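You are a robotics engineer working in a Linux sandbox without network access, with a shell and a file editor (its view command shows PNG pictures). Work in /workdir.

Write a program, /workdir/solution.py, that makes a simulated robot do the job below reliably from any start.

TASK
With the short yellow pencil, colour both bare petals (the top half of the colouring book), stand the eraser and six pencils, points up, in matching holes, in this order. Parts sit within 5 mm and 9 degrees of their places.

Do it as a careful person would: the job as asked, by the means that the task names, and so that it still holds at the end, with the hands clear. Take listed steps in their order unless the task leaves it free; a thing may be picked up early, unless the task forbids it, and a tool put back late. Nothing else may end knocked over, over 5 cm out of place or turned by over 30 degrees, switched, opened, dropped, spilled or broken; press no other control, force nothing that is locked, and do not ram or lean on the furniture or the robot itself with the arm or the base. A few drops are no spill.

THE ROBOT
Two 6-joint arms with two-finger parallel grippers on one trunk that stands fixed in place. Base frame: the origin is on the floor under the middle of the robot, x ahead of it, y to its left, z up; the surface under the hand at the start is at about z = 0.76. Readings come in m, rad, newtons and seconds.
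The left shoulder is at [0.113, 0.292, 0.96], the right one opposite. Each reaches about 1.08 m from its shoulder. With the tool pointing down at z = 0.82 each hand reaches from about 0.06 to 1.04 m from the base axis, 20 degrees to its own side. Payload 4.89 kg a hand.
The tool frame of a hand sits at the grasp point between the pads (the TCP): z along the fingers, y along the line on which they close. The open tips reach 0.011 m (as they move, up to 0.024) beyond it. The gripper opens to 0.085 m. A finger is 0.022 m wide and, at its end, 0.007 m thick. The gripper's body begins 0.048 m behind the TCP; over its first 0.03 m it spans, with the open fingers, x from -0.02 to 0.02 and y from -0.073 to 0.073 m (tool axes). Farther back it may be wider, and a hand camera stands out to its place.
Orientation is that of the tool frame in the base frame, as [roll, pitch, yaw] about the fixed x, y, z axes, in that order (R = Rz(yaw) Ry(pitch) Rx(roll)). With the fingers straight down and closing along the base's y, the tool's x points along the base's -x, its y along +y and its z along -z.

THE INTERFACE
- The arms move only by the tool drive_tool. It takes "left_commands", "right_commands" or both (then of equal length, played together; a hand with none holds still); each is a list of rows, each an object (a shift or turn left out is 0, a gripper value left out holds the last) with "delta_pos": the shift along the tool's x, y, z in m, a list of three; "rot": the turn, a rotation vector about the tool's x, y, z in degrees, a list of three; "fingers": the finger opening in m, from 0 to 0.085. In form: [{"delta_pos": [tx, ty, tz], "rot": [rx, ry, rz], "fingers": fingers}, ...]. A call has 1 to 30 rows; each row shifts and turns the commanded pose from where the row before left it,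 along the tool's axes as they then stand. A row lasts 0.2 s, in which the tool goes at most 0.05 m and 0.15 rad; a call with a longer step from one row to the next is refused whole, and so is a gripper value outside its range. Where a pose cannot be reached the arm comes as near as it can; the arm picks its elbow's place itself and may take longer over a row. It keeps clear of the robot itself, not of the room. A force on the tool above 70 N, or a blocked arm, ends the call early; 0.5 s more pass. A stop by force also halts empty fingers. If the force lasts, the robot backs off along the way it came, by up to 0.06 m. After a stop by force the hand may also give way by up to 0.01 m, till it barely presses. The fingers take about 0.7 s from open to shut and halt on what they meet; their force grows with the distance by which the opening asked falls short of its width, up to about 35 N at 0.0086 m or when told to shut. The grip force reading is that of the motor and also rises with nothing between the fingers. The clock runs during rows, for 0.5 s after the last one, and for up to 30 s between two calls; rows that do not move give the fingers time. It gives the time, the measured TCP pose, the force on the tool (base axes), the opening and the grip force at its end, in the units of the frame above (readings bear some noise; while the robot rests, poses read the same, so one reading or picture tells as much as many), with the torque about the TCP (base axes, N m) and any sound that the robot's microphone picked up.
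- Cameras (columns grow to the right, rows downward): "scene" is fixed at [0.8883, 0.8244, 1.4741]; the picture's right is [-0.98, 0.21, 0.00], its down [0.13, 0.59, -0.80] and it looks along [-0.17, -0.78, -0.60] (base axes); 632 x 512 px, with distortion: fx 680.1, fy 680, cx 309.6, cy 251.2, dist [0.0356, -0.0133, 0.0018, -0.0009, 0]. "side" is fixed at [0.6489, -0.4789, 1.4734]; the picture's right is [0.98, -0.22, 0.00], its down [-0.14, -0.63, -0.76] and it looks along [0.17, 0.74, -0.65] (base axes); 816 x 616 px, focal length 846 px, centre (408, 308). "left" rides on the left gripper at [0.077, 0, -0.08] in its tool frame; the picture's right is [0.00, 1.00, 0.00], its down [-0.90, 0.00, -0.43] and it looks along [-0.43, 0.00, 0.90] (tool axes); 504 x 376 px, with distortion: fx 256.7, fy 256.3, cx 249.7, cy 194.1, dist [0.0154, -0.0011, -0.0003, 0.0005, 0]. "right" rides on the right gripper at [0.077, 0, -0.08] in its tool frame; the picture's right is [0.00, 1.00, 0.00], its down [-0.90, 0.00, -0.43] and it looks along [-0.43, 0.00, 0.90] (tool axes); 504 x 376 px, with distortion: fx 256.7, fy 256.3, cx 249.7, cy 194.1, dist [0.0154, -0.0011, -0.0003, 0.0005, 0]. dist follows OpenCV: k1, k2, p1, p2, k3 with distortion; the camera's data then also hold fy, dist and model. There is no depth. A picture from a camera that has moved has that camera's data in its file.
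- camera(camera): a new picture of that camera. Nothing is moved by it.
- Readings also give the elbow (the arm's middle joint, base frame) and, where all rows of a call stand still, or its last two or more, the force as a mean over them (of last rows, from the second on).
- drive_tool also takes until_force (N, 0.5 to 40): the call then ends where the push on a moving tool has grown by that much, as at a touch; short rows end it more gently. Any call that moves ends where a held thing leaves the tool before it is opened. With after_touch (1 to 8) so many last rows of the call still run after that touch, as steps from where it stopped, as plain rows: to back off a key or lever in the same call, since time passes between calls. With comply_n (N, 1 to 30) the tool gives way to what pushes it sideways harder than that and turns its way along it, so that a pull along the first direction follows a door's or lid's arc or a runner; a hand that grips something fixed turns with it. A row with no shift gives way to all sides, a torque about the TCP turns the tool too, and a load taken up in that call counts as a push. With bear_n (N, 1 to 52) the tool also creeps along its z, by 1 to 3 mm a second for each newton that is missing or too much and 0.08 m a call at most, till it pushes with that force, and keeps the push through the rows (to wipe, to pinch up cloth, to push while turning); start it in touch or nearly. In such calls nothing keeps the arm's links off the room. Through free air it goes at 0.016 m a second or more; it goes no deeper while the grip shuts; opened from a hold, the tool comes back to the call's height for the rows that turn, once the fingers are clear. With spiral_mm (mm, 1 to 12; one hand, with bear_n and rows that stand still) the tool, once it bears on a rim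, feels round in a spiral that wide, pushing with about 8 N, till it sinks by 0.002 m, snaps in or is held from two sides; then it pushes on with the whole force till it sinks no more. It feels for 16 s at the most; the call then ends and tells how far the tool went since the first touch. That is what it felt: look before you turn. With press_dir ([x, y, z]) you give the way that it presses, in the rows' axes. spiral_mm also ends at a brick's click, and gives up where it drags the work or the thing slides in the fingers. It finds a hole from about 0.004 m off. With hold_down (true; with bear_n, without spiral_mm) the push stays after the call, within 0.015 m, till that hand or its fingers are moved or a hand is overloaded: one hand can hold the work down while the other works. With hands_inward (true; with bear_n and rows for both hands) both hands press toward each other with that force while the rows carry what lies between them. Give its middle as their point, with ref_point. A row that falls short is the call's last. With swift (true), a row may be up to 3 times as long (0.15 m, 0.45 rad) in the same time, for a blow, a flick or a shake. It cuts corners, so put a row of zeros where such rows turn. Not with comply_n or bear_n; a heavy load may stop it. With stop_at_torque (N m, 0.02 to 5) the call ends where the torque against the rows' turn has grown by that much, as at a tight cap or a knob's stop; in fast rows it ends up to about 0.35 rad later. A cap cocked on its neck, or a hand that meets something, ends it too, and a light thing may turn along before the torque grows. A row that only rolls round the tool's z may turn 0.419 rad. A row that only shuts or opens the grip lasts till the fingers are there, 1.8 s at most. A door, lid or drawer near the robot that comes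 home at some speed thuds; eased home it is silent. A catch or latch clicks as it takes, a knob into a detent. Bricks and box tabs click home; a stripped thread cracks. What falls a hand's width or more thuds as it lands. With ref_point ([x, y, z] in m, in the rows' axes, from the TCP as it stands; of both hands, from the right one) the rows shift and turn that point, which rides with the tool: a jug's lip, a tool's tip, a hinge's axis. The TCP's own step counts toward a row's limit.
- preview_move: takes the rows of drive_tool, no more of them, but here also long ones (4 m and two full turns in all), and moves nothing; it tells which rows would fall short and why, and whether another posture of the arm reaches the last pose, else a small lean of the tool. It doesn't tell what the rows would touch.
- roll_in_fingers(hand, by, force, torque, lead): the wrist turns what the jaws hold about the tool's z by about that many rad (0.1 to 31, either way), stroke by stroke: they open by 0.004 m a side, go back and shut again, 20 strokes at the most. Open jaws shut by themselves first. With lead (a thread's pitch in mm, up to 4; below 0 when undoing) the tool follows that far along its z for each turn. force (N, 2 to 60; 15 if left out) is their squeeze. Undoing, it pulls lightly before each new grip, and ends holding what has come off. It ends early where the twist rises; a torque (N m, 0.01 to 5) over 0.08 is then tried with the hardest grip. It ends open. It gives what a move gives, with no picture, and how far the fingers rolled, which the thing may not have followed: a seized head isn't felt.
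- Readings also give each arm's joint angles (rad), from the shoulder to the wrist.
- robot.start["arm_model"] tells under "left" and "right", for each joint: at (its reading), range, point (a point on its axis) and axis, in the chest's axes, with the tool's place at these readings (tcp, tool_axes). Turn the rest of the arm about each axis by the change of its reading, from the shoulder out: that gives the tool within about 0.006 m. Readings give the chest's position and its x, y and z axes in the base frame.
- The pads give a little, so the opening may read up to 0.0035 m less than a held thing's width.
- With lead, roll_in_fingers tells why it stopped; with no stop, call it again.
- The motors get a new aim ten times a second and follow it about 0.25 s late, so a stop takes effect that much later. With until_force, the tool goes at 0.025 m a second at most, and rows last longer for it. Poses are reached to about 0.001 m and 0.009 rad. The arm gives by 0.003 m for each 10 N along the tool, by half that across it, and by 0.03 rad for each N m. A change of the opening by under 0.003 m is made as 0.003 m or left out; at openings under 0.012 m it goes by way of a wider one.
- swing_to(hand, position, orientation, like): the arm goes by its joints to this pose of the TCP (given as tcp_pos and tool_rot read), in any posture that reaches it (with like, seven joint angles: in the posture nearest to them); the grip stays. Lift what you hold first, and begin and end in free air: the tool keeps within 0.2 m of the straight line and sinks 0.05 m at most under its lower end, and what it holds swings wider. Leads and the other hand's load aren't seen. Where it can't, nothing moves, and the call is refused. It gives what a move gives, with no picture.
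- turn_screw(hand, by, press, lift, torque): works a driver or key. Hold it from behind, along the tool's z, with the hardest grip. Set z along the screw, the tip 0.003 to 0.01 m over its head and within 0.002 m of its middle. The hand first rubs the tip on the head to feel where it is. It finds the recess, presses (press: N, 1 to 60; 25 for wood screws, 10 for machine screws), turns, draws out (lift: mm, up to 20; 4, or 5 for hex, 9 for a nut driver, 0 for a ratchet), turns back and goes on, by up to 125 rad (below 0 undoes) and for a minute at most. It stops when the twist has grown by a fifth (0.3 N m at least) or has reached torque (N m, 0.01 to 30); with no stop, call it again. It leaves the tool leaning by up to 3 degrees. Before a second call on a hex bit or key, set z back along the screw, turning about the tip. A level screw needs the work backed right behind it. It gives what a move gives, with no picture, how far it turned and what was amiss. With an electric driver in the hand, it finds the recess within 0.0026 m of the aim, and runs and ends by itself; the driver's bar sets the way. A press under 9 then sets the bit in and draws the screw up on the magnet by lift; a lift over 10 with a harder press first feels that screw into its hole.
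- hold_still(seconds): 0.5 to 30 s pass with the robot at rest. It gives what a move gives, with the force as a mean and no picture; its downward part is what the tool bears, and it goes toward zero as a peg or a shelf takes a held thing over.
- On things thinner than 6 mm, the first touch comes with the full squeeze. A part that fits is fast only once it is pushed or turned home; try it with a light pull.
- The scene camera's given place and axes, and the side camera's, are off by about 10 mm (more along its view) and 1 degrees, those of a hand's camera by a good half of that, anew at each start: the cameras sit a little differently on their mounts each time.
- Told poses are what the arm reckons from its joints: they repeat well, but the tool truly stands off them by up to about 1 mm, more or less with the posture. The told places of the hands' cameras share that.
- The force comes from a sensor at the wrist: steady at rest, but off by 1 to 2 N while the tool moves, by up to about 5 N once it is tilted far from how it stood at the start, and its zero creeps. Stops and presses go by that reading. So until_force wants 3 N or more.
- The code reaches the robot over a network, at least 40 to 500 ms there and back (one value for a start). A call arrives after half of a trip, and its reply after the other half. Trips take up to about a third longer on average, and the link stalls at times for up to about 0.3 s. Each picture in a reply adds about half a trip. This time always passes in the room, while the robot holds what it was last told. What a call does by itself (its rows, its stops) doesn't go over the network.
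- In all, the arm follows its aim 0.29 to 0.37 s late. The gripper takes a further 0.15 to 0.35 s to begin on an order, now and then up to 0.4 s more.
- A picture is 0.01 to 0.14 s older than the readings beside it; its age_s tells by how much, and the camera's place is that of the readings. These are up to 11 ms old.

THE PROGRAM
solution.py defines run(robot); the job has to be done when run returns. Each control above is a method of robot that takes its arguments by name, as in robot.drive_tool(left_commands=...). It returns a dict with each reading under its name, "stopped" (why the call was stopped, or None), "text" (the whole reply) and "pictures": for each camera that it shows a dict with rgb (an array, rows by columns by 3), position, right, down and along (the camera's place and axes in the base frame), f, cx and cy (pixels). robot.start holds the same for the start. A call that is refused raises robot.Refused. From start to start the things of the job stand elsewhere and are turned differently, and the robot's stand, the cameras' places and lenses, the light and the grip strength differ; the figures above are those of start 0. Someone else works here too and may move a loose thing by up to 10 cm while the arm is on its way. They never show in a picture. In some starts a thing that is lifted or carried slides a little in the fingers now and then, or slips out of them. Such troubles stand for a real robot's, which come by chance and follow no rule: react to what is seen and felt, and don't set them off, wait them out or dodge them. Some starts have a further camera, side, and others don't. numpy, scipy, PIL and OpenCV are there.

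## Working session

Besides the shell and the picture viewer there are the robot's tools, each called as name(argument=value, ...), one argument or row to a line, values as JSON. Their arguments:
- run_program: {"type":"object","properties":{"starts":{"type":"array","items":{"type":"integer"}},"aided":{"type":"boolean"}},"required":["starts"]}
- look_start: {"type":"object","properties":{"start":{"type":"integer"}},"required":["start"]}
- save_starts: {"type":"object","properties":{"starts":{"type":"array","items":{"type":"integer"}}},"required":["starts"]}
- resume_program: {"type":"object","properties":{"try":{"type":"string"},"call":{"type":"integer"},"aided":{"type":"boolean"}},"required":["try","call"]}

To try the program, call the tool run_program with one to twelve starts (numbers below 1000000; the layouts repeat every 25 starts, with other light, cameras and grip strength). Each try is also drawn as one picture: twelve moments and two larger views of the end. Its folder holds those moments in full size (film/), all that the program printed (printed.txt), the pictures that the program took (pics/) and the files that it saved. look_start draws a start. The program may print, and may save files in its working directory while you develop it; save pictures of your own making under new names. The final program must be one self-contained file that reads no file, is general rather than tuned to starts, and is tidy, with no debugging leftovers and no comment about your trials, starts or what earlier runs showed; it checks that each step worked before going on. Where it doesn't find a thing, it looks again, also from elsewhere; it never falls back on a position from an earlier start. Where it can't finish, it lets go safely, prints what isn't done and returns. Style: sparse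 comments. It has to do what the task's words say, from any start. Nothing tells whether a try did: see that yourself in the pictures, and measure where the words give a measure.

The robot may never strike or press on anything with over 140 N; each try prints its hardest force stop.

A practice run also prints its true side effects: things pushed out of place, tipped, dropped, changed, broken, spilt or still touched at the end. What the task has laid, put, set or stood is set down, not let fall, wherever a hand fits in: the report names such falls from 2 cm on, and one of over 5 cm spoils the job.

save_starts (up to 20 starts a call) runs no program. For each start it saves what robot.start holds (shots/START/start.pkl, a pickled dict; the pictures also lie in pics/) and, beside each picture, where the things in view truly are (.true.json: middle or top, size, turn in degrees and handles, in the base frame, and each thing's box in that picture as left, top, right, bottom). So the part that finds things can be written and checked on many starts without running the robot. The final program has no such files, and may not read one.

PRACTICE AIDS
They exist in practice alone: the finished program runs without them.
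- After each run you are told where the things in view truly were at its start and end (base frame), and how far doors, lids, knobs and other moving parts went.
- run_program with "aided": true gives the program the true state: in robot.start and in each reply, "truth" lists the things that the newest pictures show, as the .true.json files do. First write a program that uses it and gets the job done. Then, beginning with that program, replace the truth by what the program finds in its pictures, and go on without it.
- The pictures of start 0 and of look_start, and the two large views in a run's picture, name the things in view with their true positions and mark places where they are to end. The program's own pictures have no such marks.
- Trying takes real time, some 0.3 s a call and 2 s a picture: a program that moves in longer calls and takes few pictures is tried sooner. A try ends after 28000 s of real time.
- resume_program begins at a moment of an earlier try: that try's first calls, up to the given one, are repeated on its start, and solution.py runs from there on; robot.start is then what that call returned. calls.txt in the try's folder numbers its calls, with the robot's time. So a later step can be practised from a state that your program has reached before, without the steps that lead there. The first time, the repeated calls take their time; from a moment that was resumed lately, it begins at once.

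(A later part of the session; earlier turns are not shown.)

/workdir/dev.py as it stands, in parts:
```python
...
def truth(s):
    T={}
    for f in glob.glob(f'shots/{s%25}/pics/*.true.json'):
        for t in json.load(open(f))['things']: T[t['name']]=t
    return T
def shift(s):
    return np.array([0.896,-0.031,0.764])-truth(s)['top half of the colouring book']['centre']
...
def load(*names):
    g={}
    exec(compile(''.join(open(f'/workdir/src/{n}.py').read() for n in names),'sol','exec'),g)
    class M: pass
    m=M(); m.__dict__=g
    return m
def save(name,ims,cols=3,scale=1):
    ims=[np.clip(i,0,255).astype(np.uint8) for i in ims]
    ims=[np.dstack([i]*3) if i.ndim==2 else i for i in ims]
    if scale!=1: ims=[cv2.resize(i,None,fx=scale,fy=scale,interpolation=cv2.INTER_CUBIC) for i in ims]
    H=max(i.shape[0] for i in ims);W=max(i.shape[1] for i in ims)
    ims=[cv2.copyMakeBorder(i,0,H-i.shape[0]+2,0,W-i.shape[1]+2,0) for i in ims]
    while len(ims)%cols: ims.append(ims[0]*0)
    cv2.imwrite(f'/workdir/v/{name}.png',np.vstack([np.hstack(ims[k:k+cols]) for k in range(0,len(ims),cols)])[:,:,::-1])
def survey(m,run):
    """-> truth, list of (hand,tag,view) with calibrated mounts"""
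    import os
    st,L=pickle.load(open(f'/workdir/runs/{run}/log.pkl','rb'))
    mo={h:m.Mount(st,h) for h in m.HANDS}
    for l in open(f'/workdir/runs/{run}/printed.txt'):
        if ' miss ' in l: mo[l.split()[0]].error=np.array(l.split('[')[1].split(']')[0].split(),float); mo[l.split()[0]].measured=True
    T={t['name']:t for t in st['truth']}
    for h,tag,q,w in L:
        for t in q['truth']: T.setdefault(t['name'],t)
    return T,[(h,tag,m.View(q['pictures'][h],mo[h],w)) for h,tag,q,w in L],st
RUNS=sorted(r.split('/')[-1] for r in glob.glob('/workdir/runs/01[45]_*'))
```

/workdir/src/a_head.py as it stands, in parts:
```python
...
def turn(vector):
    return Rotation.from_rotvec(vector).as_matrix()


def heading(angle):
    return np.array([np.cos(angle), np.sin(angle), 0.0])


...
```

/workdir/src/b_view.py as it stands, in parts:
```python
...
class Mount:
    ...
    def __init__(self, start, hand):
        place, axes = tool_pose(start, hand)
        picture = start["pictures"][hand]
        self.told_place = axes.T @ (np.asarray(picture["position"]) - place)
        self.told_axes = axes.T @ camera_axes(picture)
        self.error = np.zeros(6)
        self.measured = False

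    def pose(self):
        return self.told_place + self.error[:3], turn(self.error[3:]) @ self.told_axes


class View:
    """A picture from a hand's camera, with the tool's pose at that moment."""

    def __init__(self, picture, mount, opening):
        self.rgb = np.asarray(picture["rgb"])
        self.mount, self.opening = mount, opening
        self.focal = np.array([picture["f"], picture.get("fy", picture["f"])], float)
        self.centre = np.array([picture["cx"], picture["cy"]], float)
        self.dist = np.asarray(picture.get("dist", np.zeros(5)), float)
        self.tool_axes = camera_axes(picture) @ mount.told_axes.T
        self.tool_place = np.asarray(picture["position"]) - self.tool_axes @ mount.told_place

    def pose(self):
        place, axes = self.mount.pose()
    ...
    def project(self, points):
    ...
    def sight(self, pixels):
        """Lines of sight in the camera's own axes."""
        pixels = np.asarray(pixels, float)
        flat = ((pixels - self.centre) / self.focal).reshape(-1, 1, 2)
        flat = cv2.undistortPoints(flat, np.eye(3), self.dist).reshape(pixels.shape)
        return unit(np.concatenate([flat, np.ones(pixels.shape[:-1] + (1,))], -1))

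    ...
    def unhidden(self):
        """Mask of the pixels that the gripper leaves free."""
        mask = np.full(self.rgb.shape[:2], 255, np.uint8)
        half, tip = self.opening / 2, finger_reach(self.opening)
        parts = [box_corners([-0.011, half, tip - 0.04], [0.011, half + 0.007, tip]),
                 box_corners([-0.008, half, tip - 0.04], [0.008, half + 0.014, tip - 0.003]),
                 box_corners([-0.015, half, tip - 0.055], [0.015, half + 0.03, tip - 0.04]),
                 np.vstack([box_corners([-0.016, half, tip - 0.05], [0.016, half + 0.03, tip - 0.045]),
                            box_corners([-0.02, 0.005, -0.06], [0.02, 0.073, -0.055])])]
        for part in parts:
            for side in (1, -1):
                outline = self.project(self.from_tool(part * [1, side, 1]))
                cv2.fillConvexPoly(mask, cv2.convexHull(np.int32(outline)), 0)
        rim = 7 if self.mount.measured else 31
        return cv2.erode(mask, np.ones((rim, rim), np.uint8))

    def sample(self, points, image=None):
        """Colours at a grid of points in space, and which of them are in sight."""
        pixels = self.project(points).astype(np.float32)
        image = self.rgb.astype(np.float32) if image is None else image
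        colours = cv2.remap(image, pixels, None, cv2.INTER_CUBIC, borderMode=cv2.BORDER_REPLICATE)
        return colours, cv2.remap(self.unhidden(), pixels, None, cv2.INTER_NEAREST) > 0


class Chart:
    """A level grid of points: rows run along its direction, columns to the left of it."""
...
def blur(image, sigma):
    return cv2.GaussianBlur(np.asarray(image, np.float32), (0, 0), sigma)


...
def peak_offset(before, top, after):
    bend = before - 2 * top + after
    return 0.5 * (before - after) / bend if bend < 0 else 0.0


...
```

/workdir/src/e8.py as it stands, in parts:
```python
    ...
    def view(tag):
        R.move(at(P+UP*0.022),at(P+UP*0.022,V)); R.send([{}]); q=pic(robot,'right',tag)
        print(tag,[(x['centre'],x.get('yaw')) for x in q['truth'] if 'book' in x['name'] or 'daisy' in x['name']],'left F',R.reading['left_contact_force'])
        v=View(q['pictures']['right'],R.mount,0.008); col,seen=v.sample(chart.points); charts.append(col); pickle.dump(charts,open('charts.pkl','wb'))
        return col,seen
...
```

View /workdir/start0/pics/000_side.png

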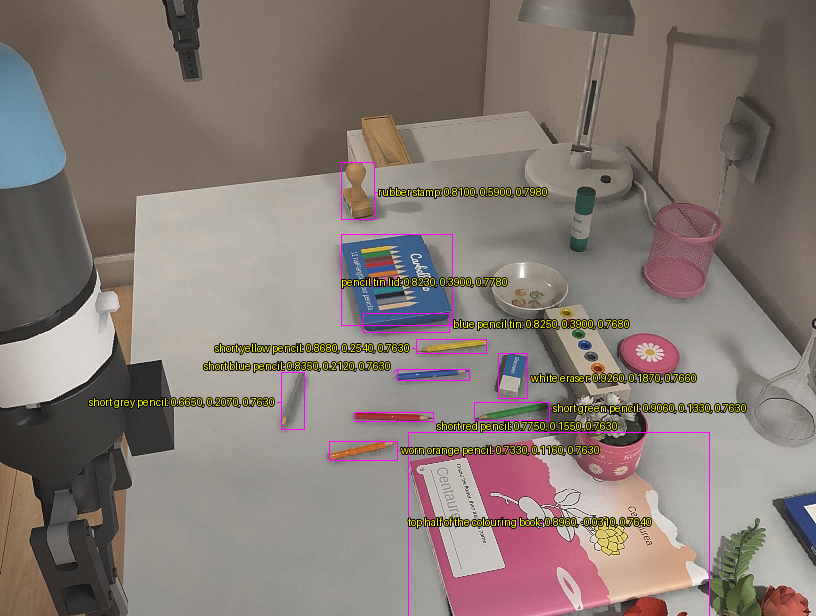

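```bash
cd /workdir; cat > t4.py <<'E'
from dev import *
m=load('a_head','b_view','c_arm','d_petal')
T,V,st=survey(m,RUNS[0]); print(RUNS); print([(h,t) for h,t,v in V])
for n,t in T.items(): print(n,{k:v for k,v in t.items() if k not in('name','box')})
save('a',[v.rgb for h,t,v in V if t=='scan'][:6]+[v.rgb for h,t,v in V if t=='holder'],3)
E
python t4.py
```

```text
['014_start1', '014_start10', '014_start13', '014_start2', '014_start7', '014_start8']
[('right', 'cal'), ('right', 'cal'), ('right', 'cal'), ('right', 'cal'), ('right', 'cal'), ('right', 'cal'), ('right', 'petal'), ('left', 'cal'), ('left', 'cal'), ('left', 'cal'), ('left', 'cal'), ('left', 'cal'), ('left', 'cal'), ('left', 'scan'), ('left', 'scan'), ('left', 'scan'), ('left', 'scan'), ('left', 'scan'), ('left', 'scan'), ('left', 'scan'), ('left', 'holder'), ('left', 'holder'), ('left', 'holder'), ('left', 'hover short yellow pencil'), ('left', 'hover white eraser'), ('left', 'hover short red pencil'), ('left', 'hover short blue pencil'), ('left', 'hover short grey pencil'), ('left', 'hover worn orange pencil')]
short yellow pencil {'centre': [0.612, -0.134, 0.763], 'size': [0.088, 0.008, 0.007], 'yaw': 122.0, 'tilt': 0, 'foot_top_z': [0.76, 0.767]}
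top half of the colouring book {'centre': [0.796, -0.231, 0.764], 'handles': [[0.728, -0.116, 0.764]], 'moves': 'turns', 'axis': [1.0, 0.0, 0.0], 'pivot': [0.804, -0.315, 0.764], 'now': -0.0, 'shut_open': [0.0, 178.0]}
white eraser {'centre': [0.609, 0.13, 0.766], 'size': [0.062, 0.023, 0.012], 'yaw': 142.0, 'tilt': 0, 'foot_top_z': [0.76, 0.772]}
short red pencil {'centre': [0.718, 0.032, 0.763], 'size': [0.088, 0.008, 0.007], 'yaw': -16.0, 'tilt': 0, 'foot_top_z': [0.76, 0.767]}
short green pencil {'centre': [0.844, -0.029, 0.763], 'size': [0.088, 0.008, 0.007], 'yaw': -120.0, 'tilt': 0, 'foot_top_z': [0.76, 0.767]}
short blue pencil {'centre': [0.784, 0.04, 0.763], 'size': [0.088, 0.008, 0.007], 'yaw': -89.0, 'tilt': 0, 'foot_top_z': [0.76, 0.767]}
short grey pencil {'centre': [0.604, -0.003, 0.763], 'size': [0.088, 0.008, 0.007], 'yaw': 100.0, 'tilt': 0, 'foot_top_z': [0.76, 0.767]}
worn orange pencil {'centre': [0.78, -0.083, 0.765], 'size': [0.076, 0.008, 0.007], 'yaw': -58.0, 'tilt': 2, 'foot_top_z': [0.76, 0.769]}
pencil tin lid {'centre': [0.723, 0.19, 0.778], 'handles': [[0.668, 0.19, 0.778]], 'moves': 'turns', 'axis': [0.0, 1.0, 0.0], 'pivot': [0.782, 0.19, 0.777], 'now': -0.0, 'shut_open': [0.0, 112.0]}
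rubber stamp {'centre': [0.71, 0.39, 0.798], 'size': [0.062, 0.032, 0.077], 'yaw': -82.0, 'tilt': 0, 'foot_top_z': [0.76, 0.837]}
blue pencil tin {'centre': [0.725, 0.19, 0.768], 'size': [0.17, 0.113, 0.016], 'yaw': -90.0, 'tilt': 0, 'foot_top_z': [0.76, 0.776]}
pearl hair pin {'centre': [0.782, -0.361, 0.763], 'size': [0.018, 0.053, 0.006], 'yaw': -90.0, 'tilt': 0, 'foot_top_z': [0.76, 0.766]}
sharpener switch {'centre': [0.742, -0.572, 0.87], 'handles': [[0.742, -0.572, 0.872]], 'moves': 'slides', 'axis': [0.0, -1.0, 0.0], 'now': 0.0, 'shut_open': [0.0, 0.016]}
white fabric blossom {'centre': [0.792, -0.431, 0.769], 'size': [0.08, 0.049, 0.018], 'yaw': -90.0, 'tilt': 0, 'foot_top_z': [0.76, 0.778]}
red fabric rose {'centre': [0.832, -0.389, 0.783], 'size': [0.124, 0.079, 0.047], 'yaw': -90.0, 'tilt': 0, 'foot_top_z': [0.76, 0.807]}
colouring book {'centre': [0.794, -0.214, 0.761], 'size': [0.203, 0.237, 0.002], 'yaw': -90.0, 'tilt': 0, 'foot_top_z': [0.76, 0.762]}
white rose arrangement {'centre': [0.877, -0.151, 0.807], 'size': [0.06, 0.078, 0.077], 'yaw': -90.0, 'tilt': 0, 'foot_top_z': [0.769, 0.846]}
pink daisy tin {'centre': [0.886, -0.151, 0.792], 'size': [0.068, 0.067, 0.054], 'yaw': -90.0, 'tilt': 0, 'foot_top_z': [0.765, 0.819]}
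pencil stand {'centre': [0.912, -0.017, 0.779], 'size': [0.15, 0.048, 0.039], 'yaw': -90.0, 'tilt': 0, 'foot_top_z': [0.76, 0.799]}
fabric rose posy {'centre': [0.954, -0.412, 0.782], 'size': [0.2, 0.102, 0.046], 'yaw': -84.0, 'tilt': 0, 'foot_top_z': [0.758, 0.805]}
ink pad lid {'centre': [1.068, -0.31, 0.776], 'handles': [[1.033, -0.31, 0.776]], 'moves': 'turns', 'axis': [0.0, 1.0, 0.0], 'pivot': [1.107, -0.31, 0.775], 'now': -0.0, 'shut_open': [0.0, 112.0]}
pink tin lid {'centre': [1.0, -0.015, 0.764], 'size': [0.074, 0.072, 0.009], 'yaw': -90.0, 'tilt': 0, 'foot_top_z': [0.76, 0.769]}
electric pencil sharpener {'centre': [0.715, -0.58, 0.812], 'size': [0.076, 0.084, 0.105], 'yaw': -90.0, 'tilt': 0, 'foot_top_z': [0.76, 0.865]}
pencil shaving {'centre': [0.876, 0.115, 0.767], 'size': [0.019, 0.018, 0.006], 'yaw': 120.0, 'tilt': 0, 'foot_top_z': [0.764, 0.77]}
white dish {'centre': [0.89, 0.12, 0.774], 'size': [0.1, 0.098, 0.029], 'yaw': -90.0, 'tilt': 0, 'foot_top_z': [0.76, 0.789]}
```

View /workdir/v/a.png

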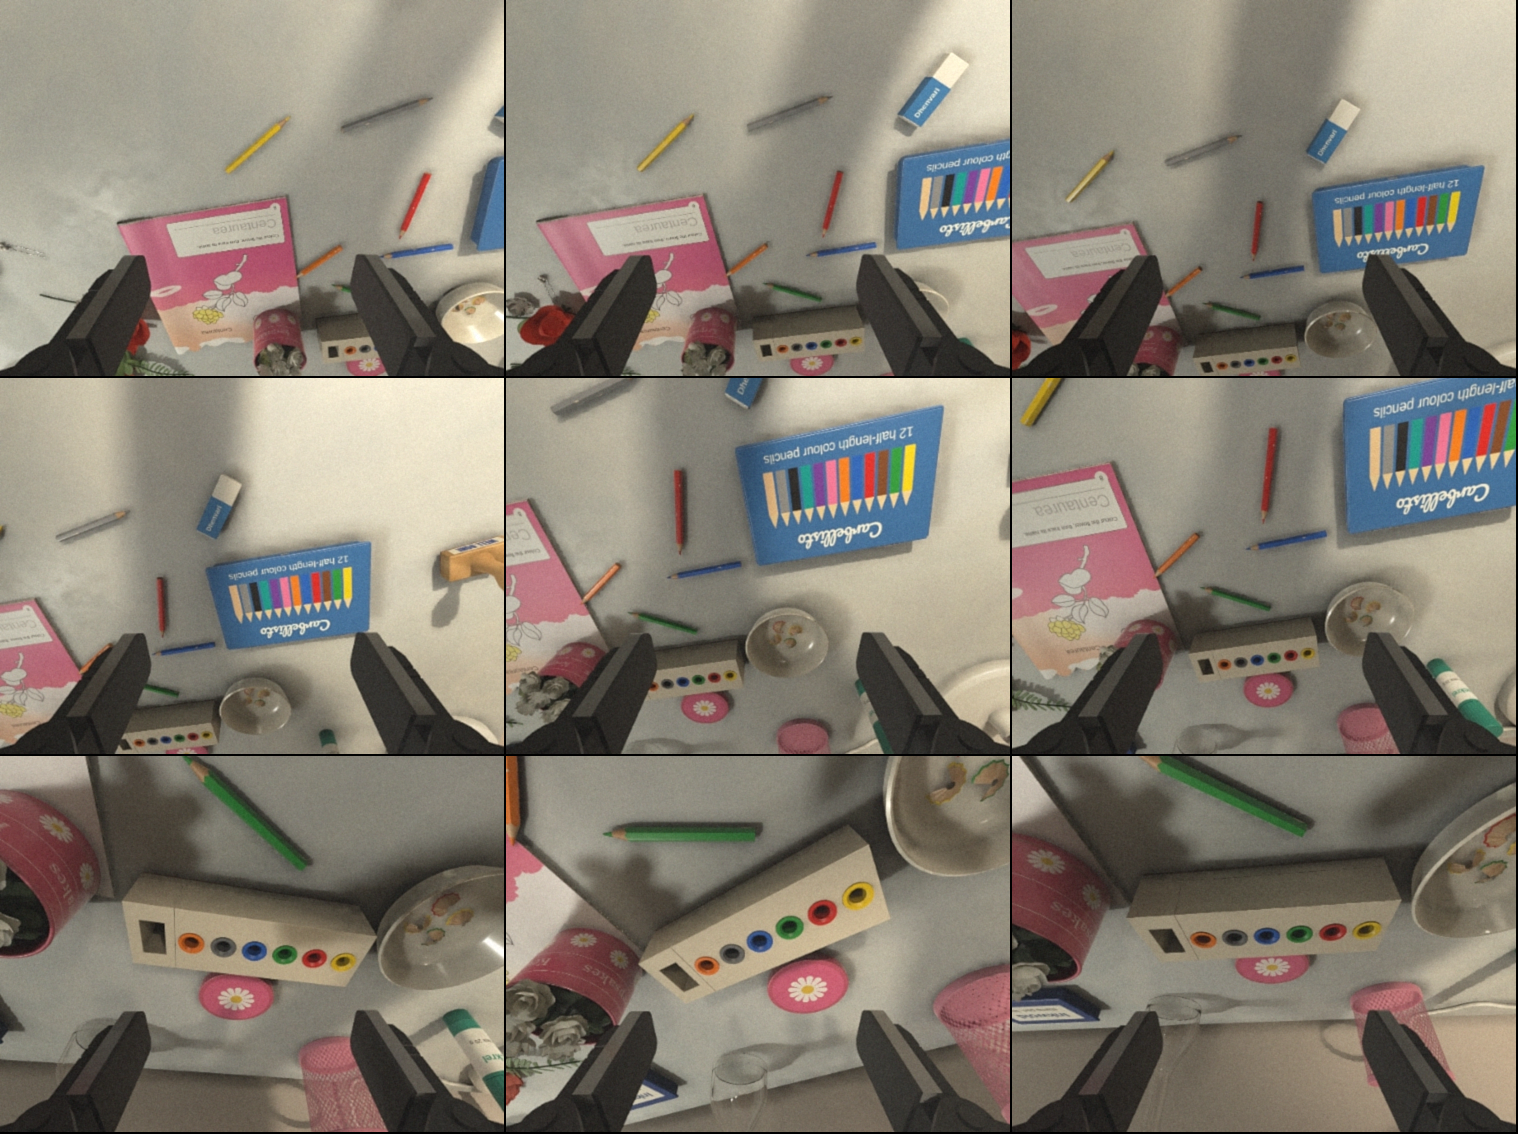

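```bash
cd /workdir; cat > t5.py <<'E'
from dev import *
for s in range(25):
    T=truth(s); sh=shift(s)
    print(s,np.round(sh[:2],2),' '.join('%s(%.2f,%.2f,%d%s)'%(n.split()[1][:2],*(np.array(t['centre'])+sh)[:2],t['yaw'],'*' if t['centre'][2]>0.7635+0.003*('eras' in n) else '') for n,t in sorted(T.items(),key=lambda x:x[0].split()[1]) if n.endswith('pencil') or 'eraser' in n))
E
python t5.py
```

```text
0 [0. 0.] bl(0.83,0.21,-6) er(0.93,0.19,-119) gr(0.91,0.13,-179) gr(0.67,0.21,-112) or(0.73,0.12,4) re(0.78,0.15,-15) ye(0.87,0.25,178)
1 [0.1 0.2] bl(0.88,0.24,-89) er(0.71,0.33,142) gr(0.94,0.17,-120) gr(0.70,0.20,100) or(0.88,0.12,-58*) re(0.82,0.23,-16) ye(0.71,0.07,122)
2 [0. 0.] bl(0.82,0.21,11) er(0.70,0.16,-61) gr(0.90,0.15,-163) gr(0.71,0.00,86) or(0.84,0.10,17) re(0.69,0.28,93) ye(0.88,0.01,85*)
3 [0.1  0.15] bl(0.70,0.05,151) er(0.90,0.26,-120) gr(0.83,0.16,-148) gr(0.79,0.26,0) or(0.65,0.18,-80) re(0.81,0.23,180) ye(0.94,0.16,-93)
4 [0. 0.] bl(0.81,0.20,5) er(0.92,0.17,-49) gr(0.68,0.08,94) gr(0.81,0.23,-2) or(0.77,0.11,0) re(0.70,0.26,55) ye(0.87,0.10,-162*)
5 [0.05 0.05] bl(0.84,0.24,-173) er(0.72,0.15,-95) gr(0.92,0.15,150) gr(0.73,0.25,152) or(0.80,0.12,6) re(0.80,0.17,-7) ye(0.73,-0.00,-75)
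6 [0.1 0.2] bl(0.80,0.26,143) er(0.93,0.17,-75) gr(0.69,0.06,-115) gr(0.69,0.14,150) or(0.85,0.18,-177) re(0.90,0.25,179) ye(0.78,0.14,137)
7 [0.15 0.  ] bl(0.72,0.23,-68) er(0.96,0.20,99) gr(0.82,0.17,-8) gr(0.82,0.23,8) or(0.73,0.13,120) re(0.89,0.16,-82) ye(0.89,0.03,-40*)
8 [0.05 0.2 ] bl(0.69,0.22,79) er(0.87,0.15,-152) gr(0.74,0.04,25*) gr(0.74,0.15,-14) or(0.92,0.22,159) re(0.74,-0.03,-55) ye(0.80,0.02,50*)
9 [0.   0.05] bl(0.74,0.06,33*) er(0.88,0.17,-149) gr(0.73,0.31,101) gr(0.87,0.25,-6) or(0.82,0.11,0) re(0.72,0.19,-63) ye(0.79,0.01,4*)
10 [0.05 0.15] bl(0.74,0.22,-117) er(0.73,0.02,102) gr(0.92,0.15,-7) gr(0.84,0.26,4) or(0.93,0.12,-170) re(0.83,0.19,5) ye(0.91,0.23,-5)
11 [0.14 0.05] bl(0.78,0.21,0) er(0.69,0.25,79) gr(0.90,0.12,17) gr(0.79,0.26,-17) or(0.80,0.17,24) re(0.92,0.20,53) ye(0.70,0.14,170)
12 [0.1  0.05] bl(0.78,0.22,-1) er(0.92,0.18,78) gr(0.70,0.12,-99) gr(0.77,0.26,25) or(0.77,0.14,10) re(0.79,0.19,-2) ye(0.81,0.12,-145)
13 [0.15 0.2 ] bl(0.73,0.02,-79) er(0.71,0.12,-29) gr(0.73,0.23,64) gr(0.89,0.19,-98) or(0.86,0.27,-23) re(0.78,0.17,98) ye(0.87,0.03,24*)
14 [0.05 0.05] bl(0.72,0.18,-87) er(0.92,0.15,42) gr(0.83,0.23,-25) gr(0.69,0.28,145) or(0.69,0.03,98) re(0.83,0.13,6) ye(0.89,-0.00,-116*)
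15 [0.  0.1] bl(0.80,0.22,9) er(0.90,0.24,105) gr(0.68,0.09,34) gr(0.83,0.26,9) or(0.90,0.15,62) re(0.68,0.22,-16) ye(0.79,0.11,-106*)
16 [0.1  0.05] bl(0.82,0.28,-179) er(0.85,0.19,13) gr(0.90,0.12,31) gr(0.67,0.20,-14) or(0.73,0.07,98) re(0.71,-0.08,171) ye(0.81,0.07,-104*)
17 [0.05 0.1 ] bl(0.83,0.23,-2) er(0.79,0.17,138) gr(0.90,0.13,30) gr(0.69,0.25,-101) or(0.66,0.03,-132) re(0.86,0.26,178) ye(0.77,0.02,153*)
18 [0.1  0.05] bl(0.84,0.22,-2) er(0.93,0.22,104) gr(0.75,0.16,-80) gr(0.79,0.28,2) or(0.84,0.15,37) re(0.72,-0.04,126) ye(0.72,0.07,167)
19 [ 0.08 -0.  ] bl(0.72,0.28,-75) er(0.91,0.18,-90) gr(0.75,0.06,50*) gr(0.82,0.25,-37) or(0.78,0.14,32) re(0.82,0.19,-6) ye(0.83,0.15,-148)
20 [0.1  0.15] bl(0.69,0.20,-58) er(0.91,0.20,-64) gr(0.82,0.14,10) gr(0.83,0.27,167) or(0.92,0.11,161) re(0.78,0.21,2) ye(0.77,-0.02,75)
21 [0.05 0.05] bl(0.83,0.23,2) er(0.91,0.19,-90) gr(0.84,0.15,-6) gr(0.83,0.27,-18) or(0.70,0.11,164) re(0.74,0.20,-56) ye(0.79,0.09,120*)
22 [0.15 0.  ] bl(0.93,0.22,-30) er(0.90,0.15,75) gr(0.79,0.16,4) gr(0.69,0.15,59) or(0.82,0.25,-152) re(0.81,0.20,2) ye(0.86,0.08,-157*)
23 [0.05 0.1 ] bl(0.92,0.33,94) er(0.93,0.18,-18) gr(0.83,0.15,-14) gr(0.69,0.12,-92) or(0.91,0.11,-172) re(0.80,0.20,5) ye(0.86,0.24,-178)
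24 [0.1 0.1] bl(0.91,0.32,89) er(0.94,0.16,-90) gr(0.71,0.14,78) gr(0.74,0.28,2) or(0.85,0.22,76) re(0.77,0.23,-28) ye(0.82,0.13,14)
```

```bash
cd /workdir; cat > t6.py <<'E'
from dev import *
m=load('a_head','b_view','c_arm','d_petal')
out={}
for run in RUNS:
    T,V,st=survey(m,run)
    for hand in ('left','right'):
        vs=[v for h,t,v in V if h==hand]
        px=np.concatenate([v.rgb[v.unhidden()>0][::17] for v in vs]).astype(float)
        lg=np.log(px+4); ch=lg-lg.mean(1,keepdims=True); w=np.median(ch,0)
        for _ in range(3): w=np.median(ch[np.linalg.norm(ch-w,axis=1)<0.15],0)
        print(run,hand,w.round(2),np.median(px[:,1]))
        for n,t in T.items():
            if not(n.endswith('pencil') or 'eraser' in n): continue
            c=np.array(t['centre']); y=np.radians(t['yaw']); L=t['size'][0]
            parts={'':(-L/2+.004,L/2-.02),'cone':(L/2-.013,L/2-.008)} if 'pencil' in n else {'':(-.028,0.005),'end':(.018,.028)}
            for pn,(a,b) in parts.items():
                ch_=m.Chart(c+m.heading(y)*(a+b)/2+[0,0,0.0005],(b-a,0.004 if pn!='cone' else 0.002),0.001,y)
                for v in vs:
                    col,seen=v.sample(ch_.points)
                    if seen.all():
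                        l=np.log(np.maximum(col,0)+4).reshape(-1,3)-w
                        out.setdefault((n.split()[1] if pn!='cone' else '')+pn,[]).append(np.r_[np.median(l,0),np.log(np.median(px[:,1])+4)])
    B=np.array(T['top half of the colouring book']['centre'])
    for nm,d in (('magenta',[-0.03,0.06,0]),('magenta2',[-0.01,-0.06,0]),('peach',[0.08,-0.06,0])):
        ch_=m.Chart(B+d,(0.006,0.006),0.001)
        for v in vs:
            col,seen=v.sample(ch_.points)
            if seen.all(): out.setdefault(nm,[]).append(np.r_[np.median(np.log(np.maximum(col,0)+4).reshape(-1,3)-w,0),np.log(np.median(px[:,1])+4)])
for n,a in out.items():
    a=np.array(a); e=np.exp(a[:,:3]); hsv=cv2.cvtColor(np.float32(e[None]),cv2.COLOR_RGB2HSV)[0]
    h=hsv[:,0]; h0=np.degrees(np.angle(np.exp(1j*np.radians(h)).mean())); h=h0+(h-h0+180)%360-180
    q=[2,15,50,85,98]
    print('%-10s'%n,len(a),'hue',np.percentile(h,q).round(0),'sat',np.percentile(hsv[:,1],q).round(2),'val',np.percentile(hsv[:,2]/np.exp(a[:,3]),q).round(2))
E
python t6.py
```

```text
014_start1 left [ 0.05  0.02 -0.08] 135.0
014_start1 right [ 0.02  0.02 -0.04] 152.0
014_start10 left [ 0.02  0.02 -0.03] 140.0
014_start10 right [ 0.04  0.02 -0.06] 137.0
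014_start13 left [ 0.03 -0.01 -0.02] 154.0
014_start13 right [ 0.12 -0.02 -0.1 ] 162.0
014_start2 left [ 0.01  0.   -0.01] 163.0
014_start2 right [ 0.01  0.01 -0.01] 149.0
014_start7 left [ 0.04  0.01 -0.05] 160.0
014_start7 right [ 0.01  0.02 -0.03] 146.0
014_start8 left [-0.02  0.    0.01] 149.0
014_start8 right [-0.02 -0.01  0.02] 152.0
yellow     90 hue [40. 44. 46. 48. 50.] sat [0.3  0.53 0.68 0.74 0.78] val [0.9  1.04 1.19 1.31 1.39]
cone       543 hue [-5. 20. 28. 34. 73.] sat [0.03 0.19 0.3  0.37 0.49] val [0.59 0.78 0.95 1.11 1.29]
eraser     65 hue [-151. -149. -148. -146. -144.] sat [0.25 0.29 0.43 0.56 0.58] val [0.82 0.92 1.02 1.12 1.3 ]
eraserend  76 hue [32. 35. 39. 43. 48.] sat [0.03 0.04 0.05 0.06 0.1 ] val [0.73 1.12 1.21 1.35 1.45]
red        70 hue [-2. -0.  1.  1.  3.] sat [0.36 0.5  0.62 0.68 0.7 ] val [0.66 0.84 1.02 1.18 1.37]
green      74 hue [116. 126. 127. 129. 131.] sat [0.15 0.28 0.47 0.54 0.57] val [0.39 0.69 0.78 0.87 0.98]
blue       59 hue [-140. -140. -139. -137. -135.] sat [0.26 0.44 0.57 0.66 0.69] val [0.57 0.78 1.04 1.25 1.46]
grey       58 hue [-147. -128. -116.  -71.   20.] sat [0.01 0.02 0.02 0.04 0.04] val [0.5  0.62 0.78 0.91 0.98]
orange     84 hue [17. 19. 23. 24. 27.] sat [0.25 0.51 0.64 0.72 0.77] val [0.68 0.86 1.06 1.25 1.36]
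magenta    42 hue [-24. -24. -23.   3.  42.] sat [0.48 0.5  0.52 0.54 0.57] val [0.61 0.85 1.12 1.21 1.3 ]
magenta2   42 hue [-24. -20. -17. -13.  -8.] sat [0.08 0.1  0.15 0.19 0.4 ] val [1.15 1.21 1.27 1.38 1.46]
peach      41 hue [20. 21. 22. 25. 26.] sat [0.23 0.24 0.26 0.26 0.27] val [1.12 1.15 1.23 1.3  1.37]
```

```bash
cd /workdir; python - <<'E'
import re
s=open('src/b_view.py').read()
s=s.replace('''        self.tool_place = np.asarray(picture["position"]) - self.tool_axes @ mount.told_place
''','''        self.tool_place = np.asarray(picture["position"]) - self.tool_axes @ mount.told_place
        self.free = self.unhidden()
''')
s=s.replace('''        rim = 7 if self.mount.measured else 31
        return cv2.erode(mask, np.ones((rim, rim), np.uint8))
''','''        rim = 7 if self.mount.measured else 31
        return cv2.erode(mask, np.ones((rim, rim), np.uint8))
''')
s=s.replace('''    def sample(self, points, image=None):
        """Colours at a grid of points in space, and which of them are in sight."""
        pixels = self.project(points).astype(np.float32)
        image = self.rgb.astype(np.float32) if image is None else image
        colours = cv2.remap(image, pixels, None, cv2.INTER_CUBIC, borderMode=cv2.BORDER_REPLICATE)
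        return colours, cv2.remap(self.unhidden(), pixels, None, cv2.INTER_NEAREST) > 0
''','''    def sample(self, points, smooth=0.0):
        """Colours at a grid of points in space, and which of them are in sight."""
        pixels = self.project(points).astype(np.float32)
        image = blur(self.rgb, smooth) if smooth else self.rgb.astype(np.float32)
        colours = cv2.remap(image, pixels, None, cv2.INTER_CUBIC, borderMode=cv2.BORDER_REPLICATE)
        return np.maximum(colours, 0) * self.mount.gain, cv2.remap(self.free, pixels, None, cv2.INTER_NEAREST) > 0
''')
s=s.replace('''        self.measured = False

    def pose(self):
        return self.told_place + self.error[:3], turn(self.error[3:]) @ self.told_axes
''','''        self.measured = False
        self.gain = np.ones(3, np.float32)

    def pose(self):
        return self.told_place + self.error[:3], turn(self.error[3:]) @ self.told_axes

    def balance(self, views):
        """Set the colour gains so that the desk, which fills most of the pictures, comes out grey."""
        levels = np.log(np.concatenate([view.rgb[view.free > 0][::17] for view in views]) + 4.0)
        tints = levels - levels.mean(1, keepdims=True)
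        desk = np.median(tints, 0)
        for _ in range(3):
            off = np.linalg.norm(tints - desk, axis=1)
            desk = np.median(tints[off <= np.percentile(off, 60)], 0)
        self.gain = np.float32(150 * np.exp(-desk - np.median(levels.mean(1))))
''')
open('src/b_view.py','w').write(s)
s=open('dev.py').read()
s=s.replace("    return T,[(h,tag,m.View(q['pictures'][h],mo[h],w)) for h,tag,q,w in L],st","    V=[(h,tag,m.View(q['pictures'][h],mo[h],w)) for h,tag,q,w in L]\n    for hand in mo: mo[hand].balance([v for h,t,v in V if h==hand and t in('cal','scan')])\n    return T,V,st")
open('dev.py','w').write(s)
E
cat > t7.py <<'E'
from dev import *
import time,warnings; warnings.simplefilter('ignore')
m=load('a_head','b_view','c_arm','d_petal'); blur=m.blur
def mosaic(views,chart):
    st=[]
    for v in views:
        c,s=v.sample(chart.points); st.append(np.where(s[...,None],c,np.nan))
    return np.nanmedian(np.array(st),0)
def relief(views,chart,heights):
    scores=[]
    for z in heights:
        tot=0;en=0;n=0
        for v in views:
            c,s=v.sample(chart.points+[0,0,z],0.8)
            l=np.log(c+10); s=cv2.erode(s.astype(np.uint8),np.ones((5,5),np.uint8))
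            d=(l-blur(l,1.5))*s[...,None]
            d=d/np.sqrt(blur((d*d).sum(-1),2)+0.02**2)[...,None]
            tot=tot+d; en=en+(d*d).sum(-1); n=n+s
        scores.append(blur(((tot*tot).sum(-1)-en)/np.maximum(n*(n-1.),12),1.5))
    return np.array(scores)
ims=[]
for run in RUNS[:3]:
    T,V,st=survey(m,run); B=np.array(T['top half of the colouring book']['centre'])
    vs=[v for h,t,v in V if t in('cal','scan','holder')]
    ch=m.Chart([B[0]-0.07,B[1]+0.2,0.76],(0.6,0.8),0.002)
    t0=time.time(); mo=mosaic(vs,m.Chart([B[0]-0.07,B[1]+0.2,0.7635],(0.6,0.8),0.002)); 
    hs=np.arange(0,0.11,0.004); S=relief(vs,ch,hs); print(time.time()-t0)
    best=S.max(0); H=hs[S.argmax(0)]
    im=cv2.applyColorMap(np.uint8(H/0.11*255),cv2.COLORMAP_JET)[...,::-1]*(best>0.25)[...,None]
    ims+=[np.nan_to_num(mo),best*255,im]
save('a',ims,3,1.25)
E
python t7.py
```

```text
7.597590684890747
8.278038024902344
7.896219253540039
```

View /workdir/v/a.png

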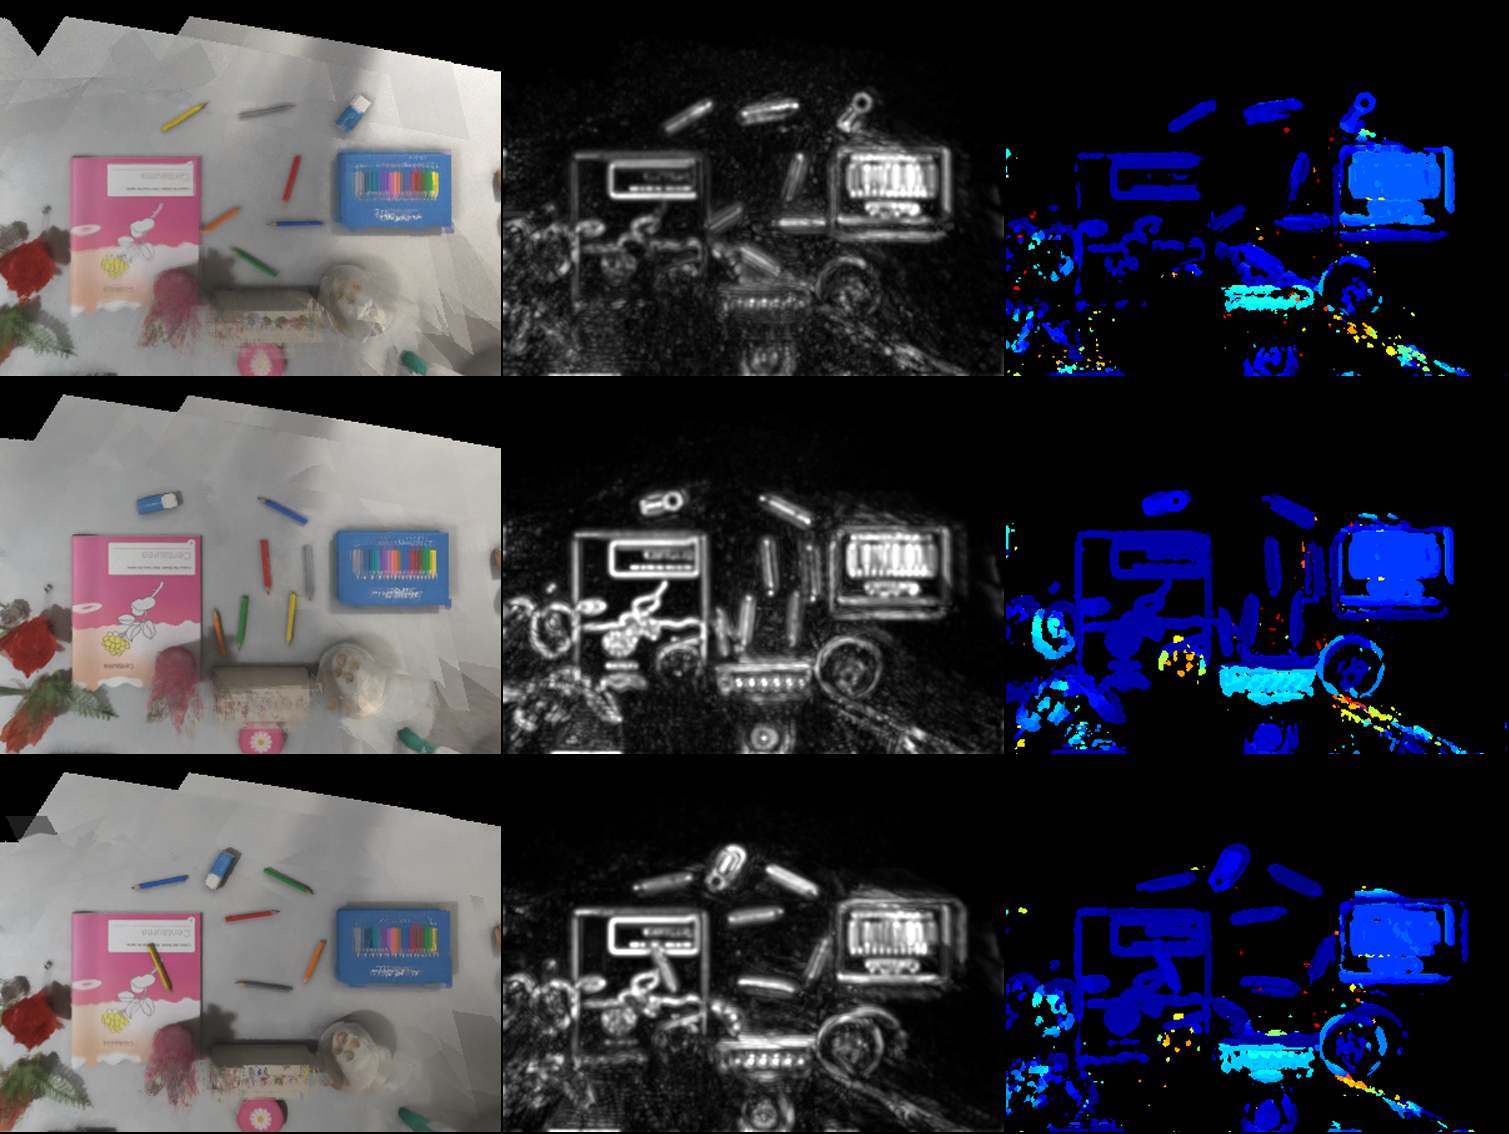

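```bash
cd /workdir; grep -h miss runs/014_*/printed.txt; cat > t8.py <<'E'
from dev import *
m=load('a_head','b_view','c_arm','d_petal'); blur=m.blur
for run in RUNS:
    T,V,st=survey(m,run); B=np.array(T['top half of the colouring book']['centre']); B[2]=0.7647
    ch=m.Chart(B+[-0.05,0.02,0],(0.12,0.14),0.0005)
    ref=None; o=[]
    for h,t,v in V:
        if t not in('cal','scan'): continue
        c,s=v.sample(ch.points)
        if s.mean()<0.9: continue
        g=np.log(c[...,1]+8); g=blur(g,1.5)-blur(g,8)
        if ref is None: ref=g[30:-30,30:-30]; continue
        sc=cv2.matchTemplate(g,ref,cv2.TM_CCOEFF_NORMED); r,c=np.unravel_index(sc.argmax(),sc.shape)
        o.append('%s%s(%.1f,%.1f)'%(h[0],t[0],(r-30)/2,(c-30)/2))
    print(run,*o)
E
python t8.py
```

```text
right 6 miss 0.08 57 0.7641 [ 0.003  -0.0008 -0.0003 -0.0025  0.0052 -0.0055]
left 6 miss 0.12 61 0.764 [ 0.001  -0.0004  0.0024 -0.0037 -0.0006  0.0013]
right 6 miss 0.13 59 0.7643 [-0.001   0.0004  0.0038  0.0027  0.0108  0.0012]
left 6 miss 0.09 59 0.7642 [-0.0011  0.0006 -0.0038  0.0025  0.0029 -0.0115]
right 6 miss 0.17 51 0.7639 [ 0.0024 -0.001   0.001  -0.0164 -0.007   0.0126]
left 6 miss 0.15 57 0.7644 [-0.0045 -0.0028 -0.011  -0.0001 -0.0069 -0.0076]
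right 6 miss 0.16 55 0.7638 [ 0.0033  0.0006  0.0002  0.0009  0.0052 -0.0085]
left 6 miss 0.16 57 0.7638 [-0.0058 -0.0018  0.0103 -0.002   0.0013  0.0063]
right 6 miss 0.16 55 0.7632 [ 0.0006 -0.0018  0.0011  0.0039 -0.0129  0.0036]
left 6 miss 0.09 53 0.7638 [-0.0016 -0.0006 -0.0023  0.0033 -0.0041 -0.0066]
right 6 miss 0.11 51 0.7651 [-0.0045 -0.0018 -0.0018  0.0015  0.0017  0.0113]
left 6 miss 0.16 51 0.7636 [-0.004  -0.0021  0.008  -0.0056  0.008  -0.0052]
014_start1 rc(0.5,-0.5) rc(0.5,0.0) rc(-0.5,0.0) rc(0.0,0.5) rc(0.0,0.5) lc(0.0,3.5) lc(0.5,3.5) lc(1.0,3.5) lc(0.0,3.5) lc(0.0,2.5) lc(0.0,3.0) ls(2.5,1.5) ls(0.0,0.0)
014_start10 rc(0.0,0.0) rc(0.0,0.0) rc(0.0,0.0) rc(-0.5,0.5) rc(0.0,0.5) lc(-0.5,-0.5) lc(-0.5,-0.5) lc(-0.5,-0.5) lc(-0.5,-0.5) lc(-0.5,-1.0) lc(-0.5,-0.5) ls(-0.5,0.0) ls(0.5,-0.5)
014_start13 rc(-0.5,2.0) rc(0.0,1.0) rc(-0.5,-0.5) rc(0.0,-1.5) rc(0.5,-1.0) lc(0.5,1.0) lc(0.5,0.0) lc(0.5,0.5) lc(1.0,-1.0) lc(0.0,1.0) lc(0.0,1.5) ls(0.5,0.0) ls(0.5,-0.5)
014_start2 rc(0.0,0.0) rc(-0.5,0.0) rc(-0.5,-0.5) rc(0.0,0.5) rc(0.5,0.0) lc(0.0,-1.0) lc(0.5,-0.5) lc(0.0,-0.5) lc(0.5,-1.5) lc(0.0,-2.0) lc(0.0,-1.5) ls(-2.5,0.5) ls(0.0,2.5)
014_start7 rc(1.0,-1.5) rc(0.5,-0.5) rc(-0.5,-0.5) rc(-0.5,0.5) rc(0.0,0.0) lc(-1.0,0.5) lc(-0.5,0.5) lc(-0.5,0.5) lc(-1.0,1.0) lc(-1.0,0.5) lc(-1.0,0.5) ls(-1.5,2.0) ls(0.0,1.0)
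014_start8 rc(0.0,0.5) rc(0.0,0.0) rc(0.5,0.0) rc(0.5,-0.5) rc(0.0,-0.5) lc(-1.0,-0.5) lc(-0.5,0.0) lc(-0.5,-0.5) lc(-1.5,-0.5) lc(-1.5,-1.0) lc(-1.0,-1.0) ls(-1.0,-0.5) ls(-1.0,-0.5)
```

```bash
cd /workdir; cat > t8.py <<'E'
from dev import *
m=load('a_head','b_view','c_arm','d_petal'); blur=m.blur
ref=None; ims=[]
for run in [RUNS[1]]+RUNS:
    T,V,st=survey(m,run); B=np.array(T['top half of the colouring book']['centre']); B[2]=0.7645
    ch=m.Chart(B+[0.0,0.0,0],(0.11,0.11),0.0004)
    o=[]
    for h,t,v in V:
        if t not in('cal','scan','petal'): continue
        c,s=v.sample(ch.points)
        if s.mean()<0.9: continue
        g=np.log(c[...,1]+8); g=blur(g,1.5)-blur(g,8)
        if run==RUNS[0]: ims.append(c)
        if ref is None: ref=g[30:-30,30:-30]; break
        sc=cv2.matchTemplate(g,ref,cv2.TM_CCOEFF_NORMED); r,c=np.unravel_index(sc.argmax(),sc.shape)
        o.append('%s%s(%.1f,%.1f)'%(h[0],t[0],(r-30+m.peak_offset(*sc[r-1:r+2,c]))*.4,(c-30+m.peak_offset(*sc[r,c-1:c+2]))*.4))
    print(run,*o)
save('a',ims,5)
print(st['pictures']['left'].keys())
import pickle
st,L=pickle.load(open('runs/014_start1/log.pkl','rb'))
print([q['pictures'][h]['age_s'] for h,t,q,w in L])
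E
python t8.py
```

```text
014_start10
014_start1 rc(-2.2,-2.2) rc(-2.0,-2.5) rc(-1.9,-2.2) rc(-2.5,-2.2) rc(-2.2,-2.0) rc(-2.2,-2.0) rp(-0.5,-2.6) lc(0.5,-0.2) lc(0.8,0.1) lc(1.0,-0.1) lc(0.0,0.2) lc(0.2,-0.6) lc(0.3,-0.5) ls(2.3,-1.6) ls(-0.1,-5.4) ls(0.0,-3.6)
014_start10 rc(-0.0,-0.0) rc(-0.2,-0.1) rc(-0.0,0.1) rc(-0.3,-0.0) rc(-0.4,0.2) rc(-0.0,0.3) rp(-0.1,0.5) lc(-0.6,-0.1) lc(-0.3,0.2) lc(-0.3,-0.0) lc(-0.7,0.1) lc(-0.6,-0.2) lc(-0.5,-0.2) ls(-0.3,0.6) ls(1.1,-0.1)
014_start13 rc(-2.7,-1.9) rc(-2.5,-2.3) rc(-2.3,-2.6) rc(-3.4,-2.3) rc(-3.1,-1.6) rc(-2.7,-1.6) rp(-0.8,-1.4) lc(-0.9,-0.3) lc(-0.8,-0.3) lc(-0.9,-0.2) lc(-1.0,-0.2) lc(-0.9,-0.7) lc(-1.0,-0.7) ls(-1.2,-0.5) ls(-1.5,-0.6)
014_start2 rc(0.3,-0.0) rc(0.8,-0.3) rc(0.6,0.0) rc(-0.3,-0.2) rc(-0.2,0.7) rc(0.5,0.1) rp(-0.4,-0.4) lc(-1.6,-0.6) lc(-1.3,-0.4) lc(-1.5,-0.5) lc(-2.1,-0.7) lc(-2.4,-1.6) lc(-1.7,-1.2) ls(-4.7,1.1) ls(-1.2,4.8) ls(-1.7,2.8)
014_start7 rc(-1.4,-2.7) rc(-0.7,-4.1) rc(-0.7,-3.3) rc(-2.7,-3.7) rc(-1.9,-2.0) rc(-1.5,-2.1) rp(0.0,-2.5) lc(-1.7,-1.4) lc(-1.3,-1.0) lc(-1.2,-1.3) lc(-2.2,-1.2) lc(-1.9,-1.9) lc(-1.8,-1.7) ls(-2.3,-0.3) ls(-0.2,-0.1)
014_start8 rc(-0.6,-1.2) rc(-0.5,-0.8) rc(-0.7,-1.0) rc(-0.0,-1.2) rc(-0.3,-1.5) rc(-0.5,-1.6) rp(-0.4,-0.7) lc(-2.5,-1.3) lc(-1.6,-1.0) lc(-1.7,-1.3) lc(-2.9,-1.0) lc(-2.6,-2.0) lc(-2.0,-1.9) ls(-2.5,-1.0) ls(-1.9,-0.1) ls(-2.1,-1.2)
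dict_keys(['position', 'right', 'down', 'along', 'f', 'cx', 'cy', 'fy', 'dist', 'model', 'age_s', 'rgb'])
[0.026, 0.039, 0.035, 0.023, 0.047, 0.033, 0.04, 0.027, 0.018, 0.047, 0.025, 0.039, 0.035, 0.023, 0.021, 0.042, 0.039, 0.036, 0.023, 0.044, 0.029, 0.023, 0.042, 0.021, 0.018, 0.026, 0.02, 0.028, 0.036]
```

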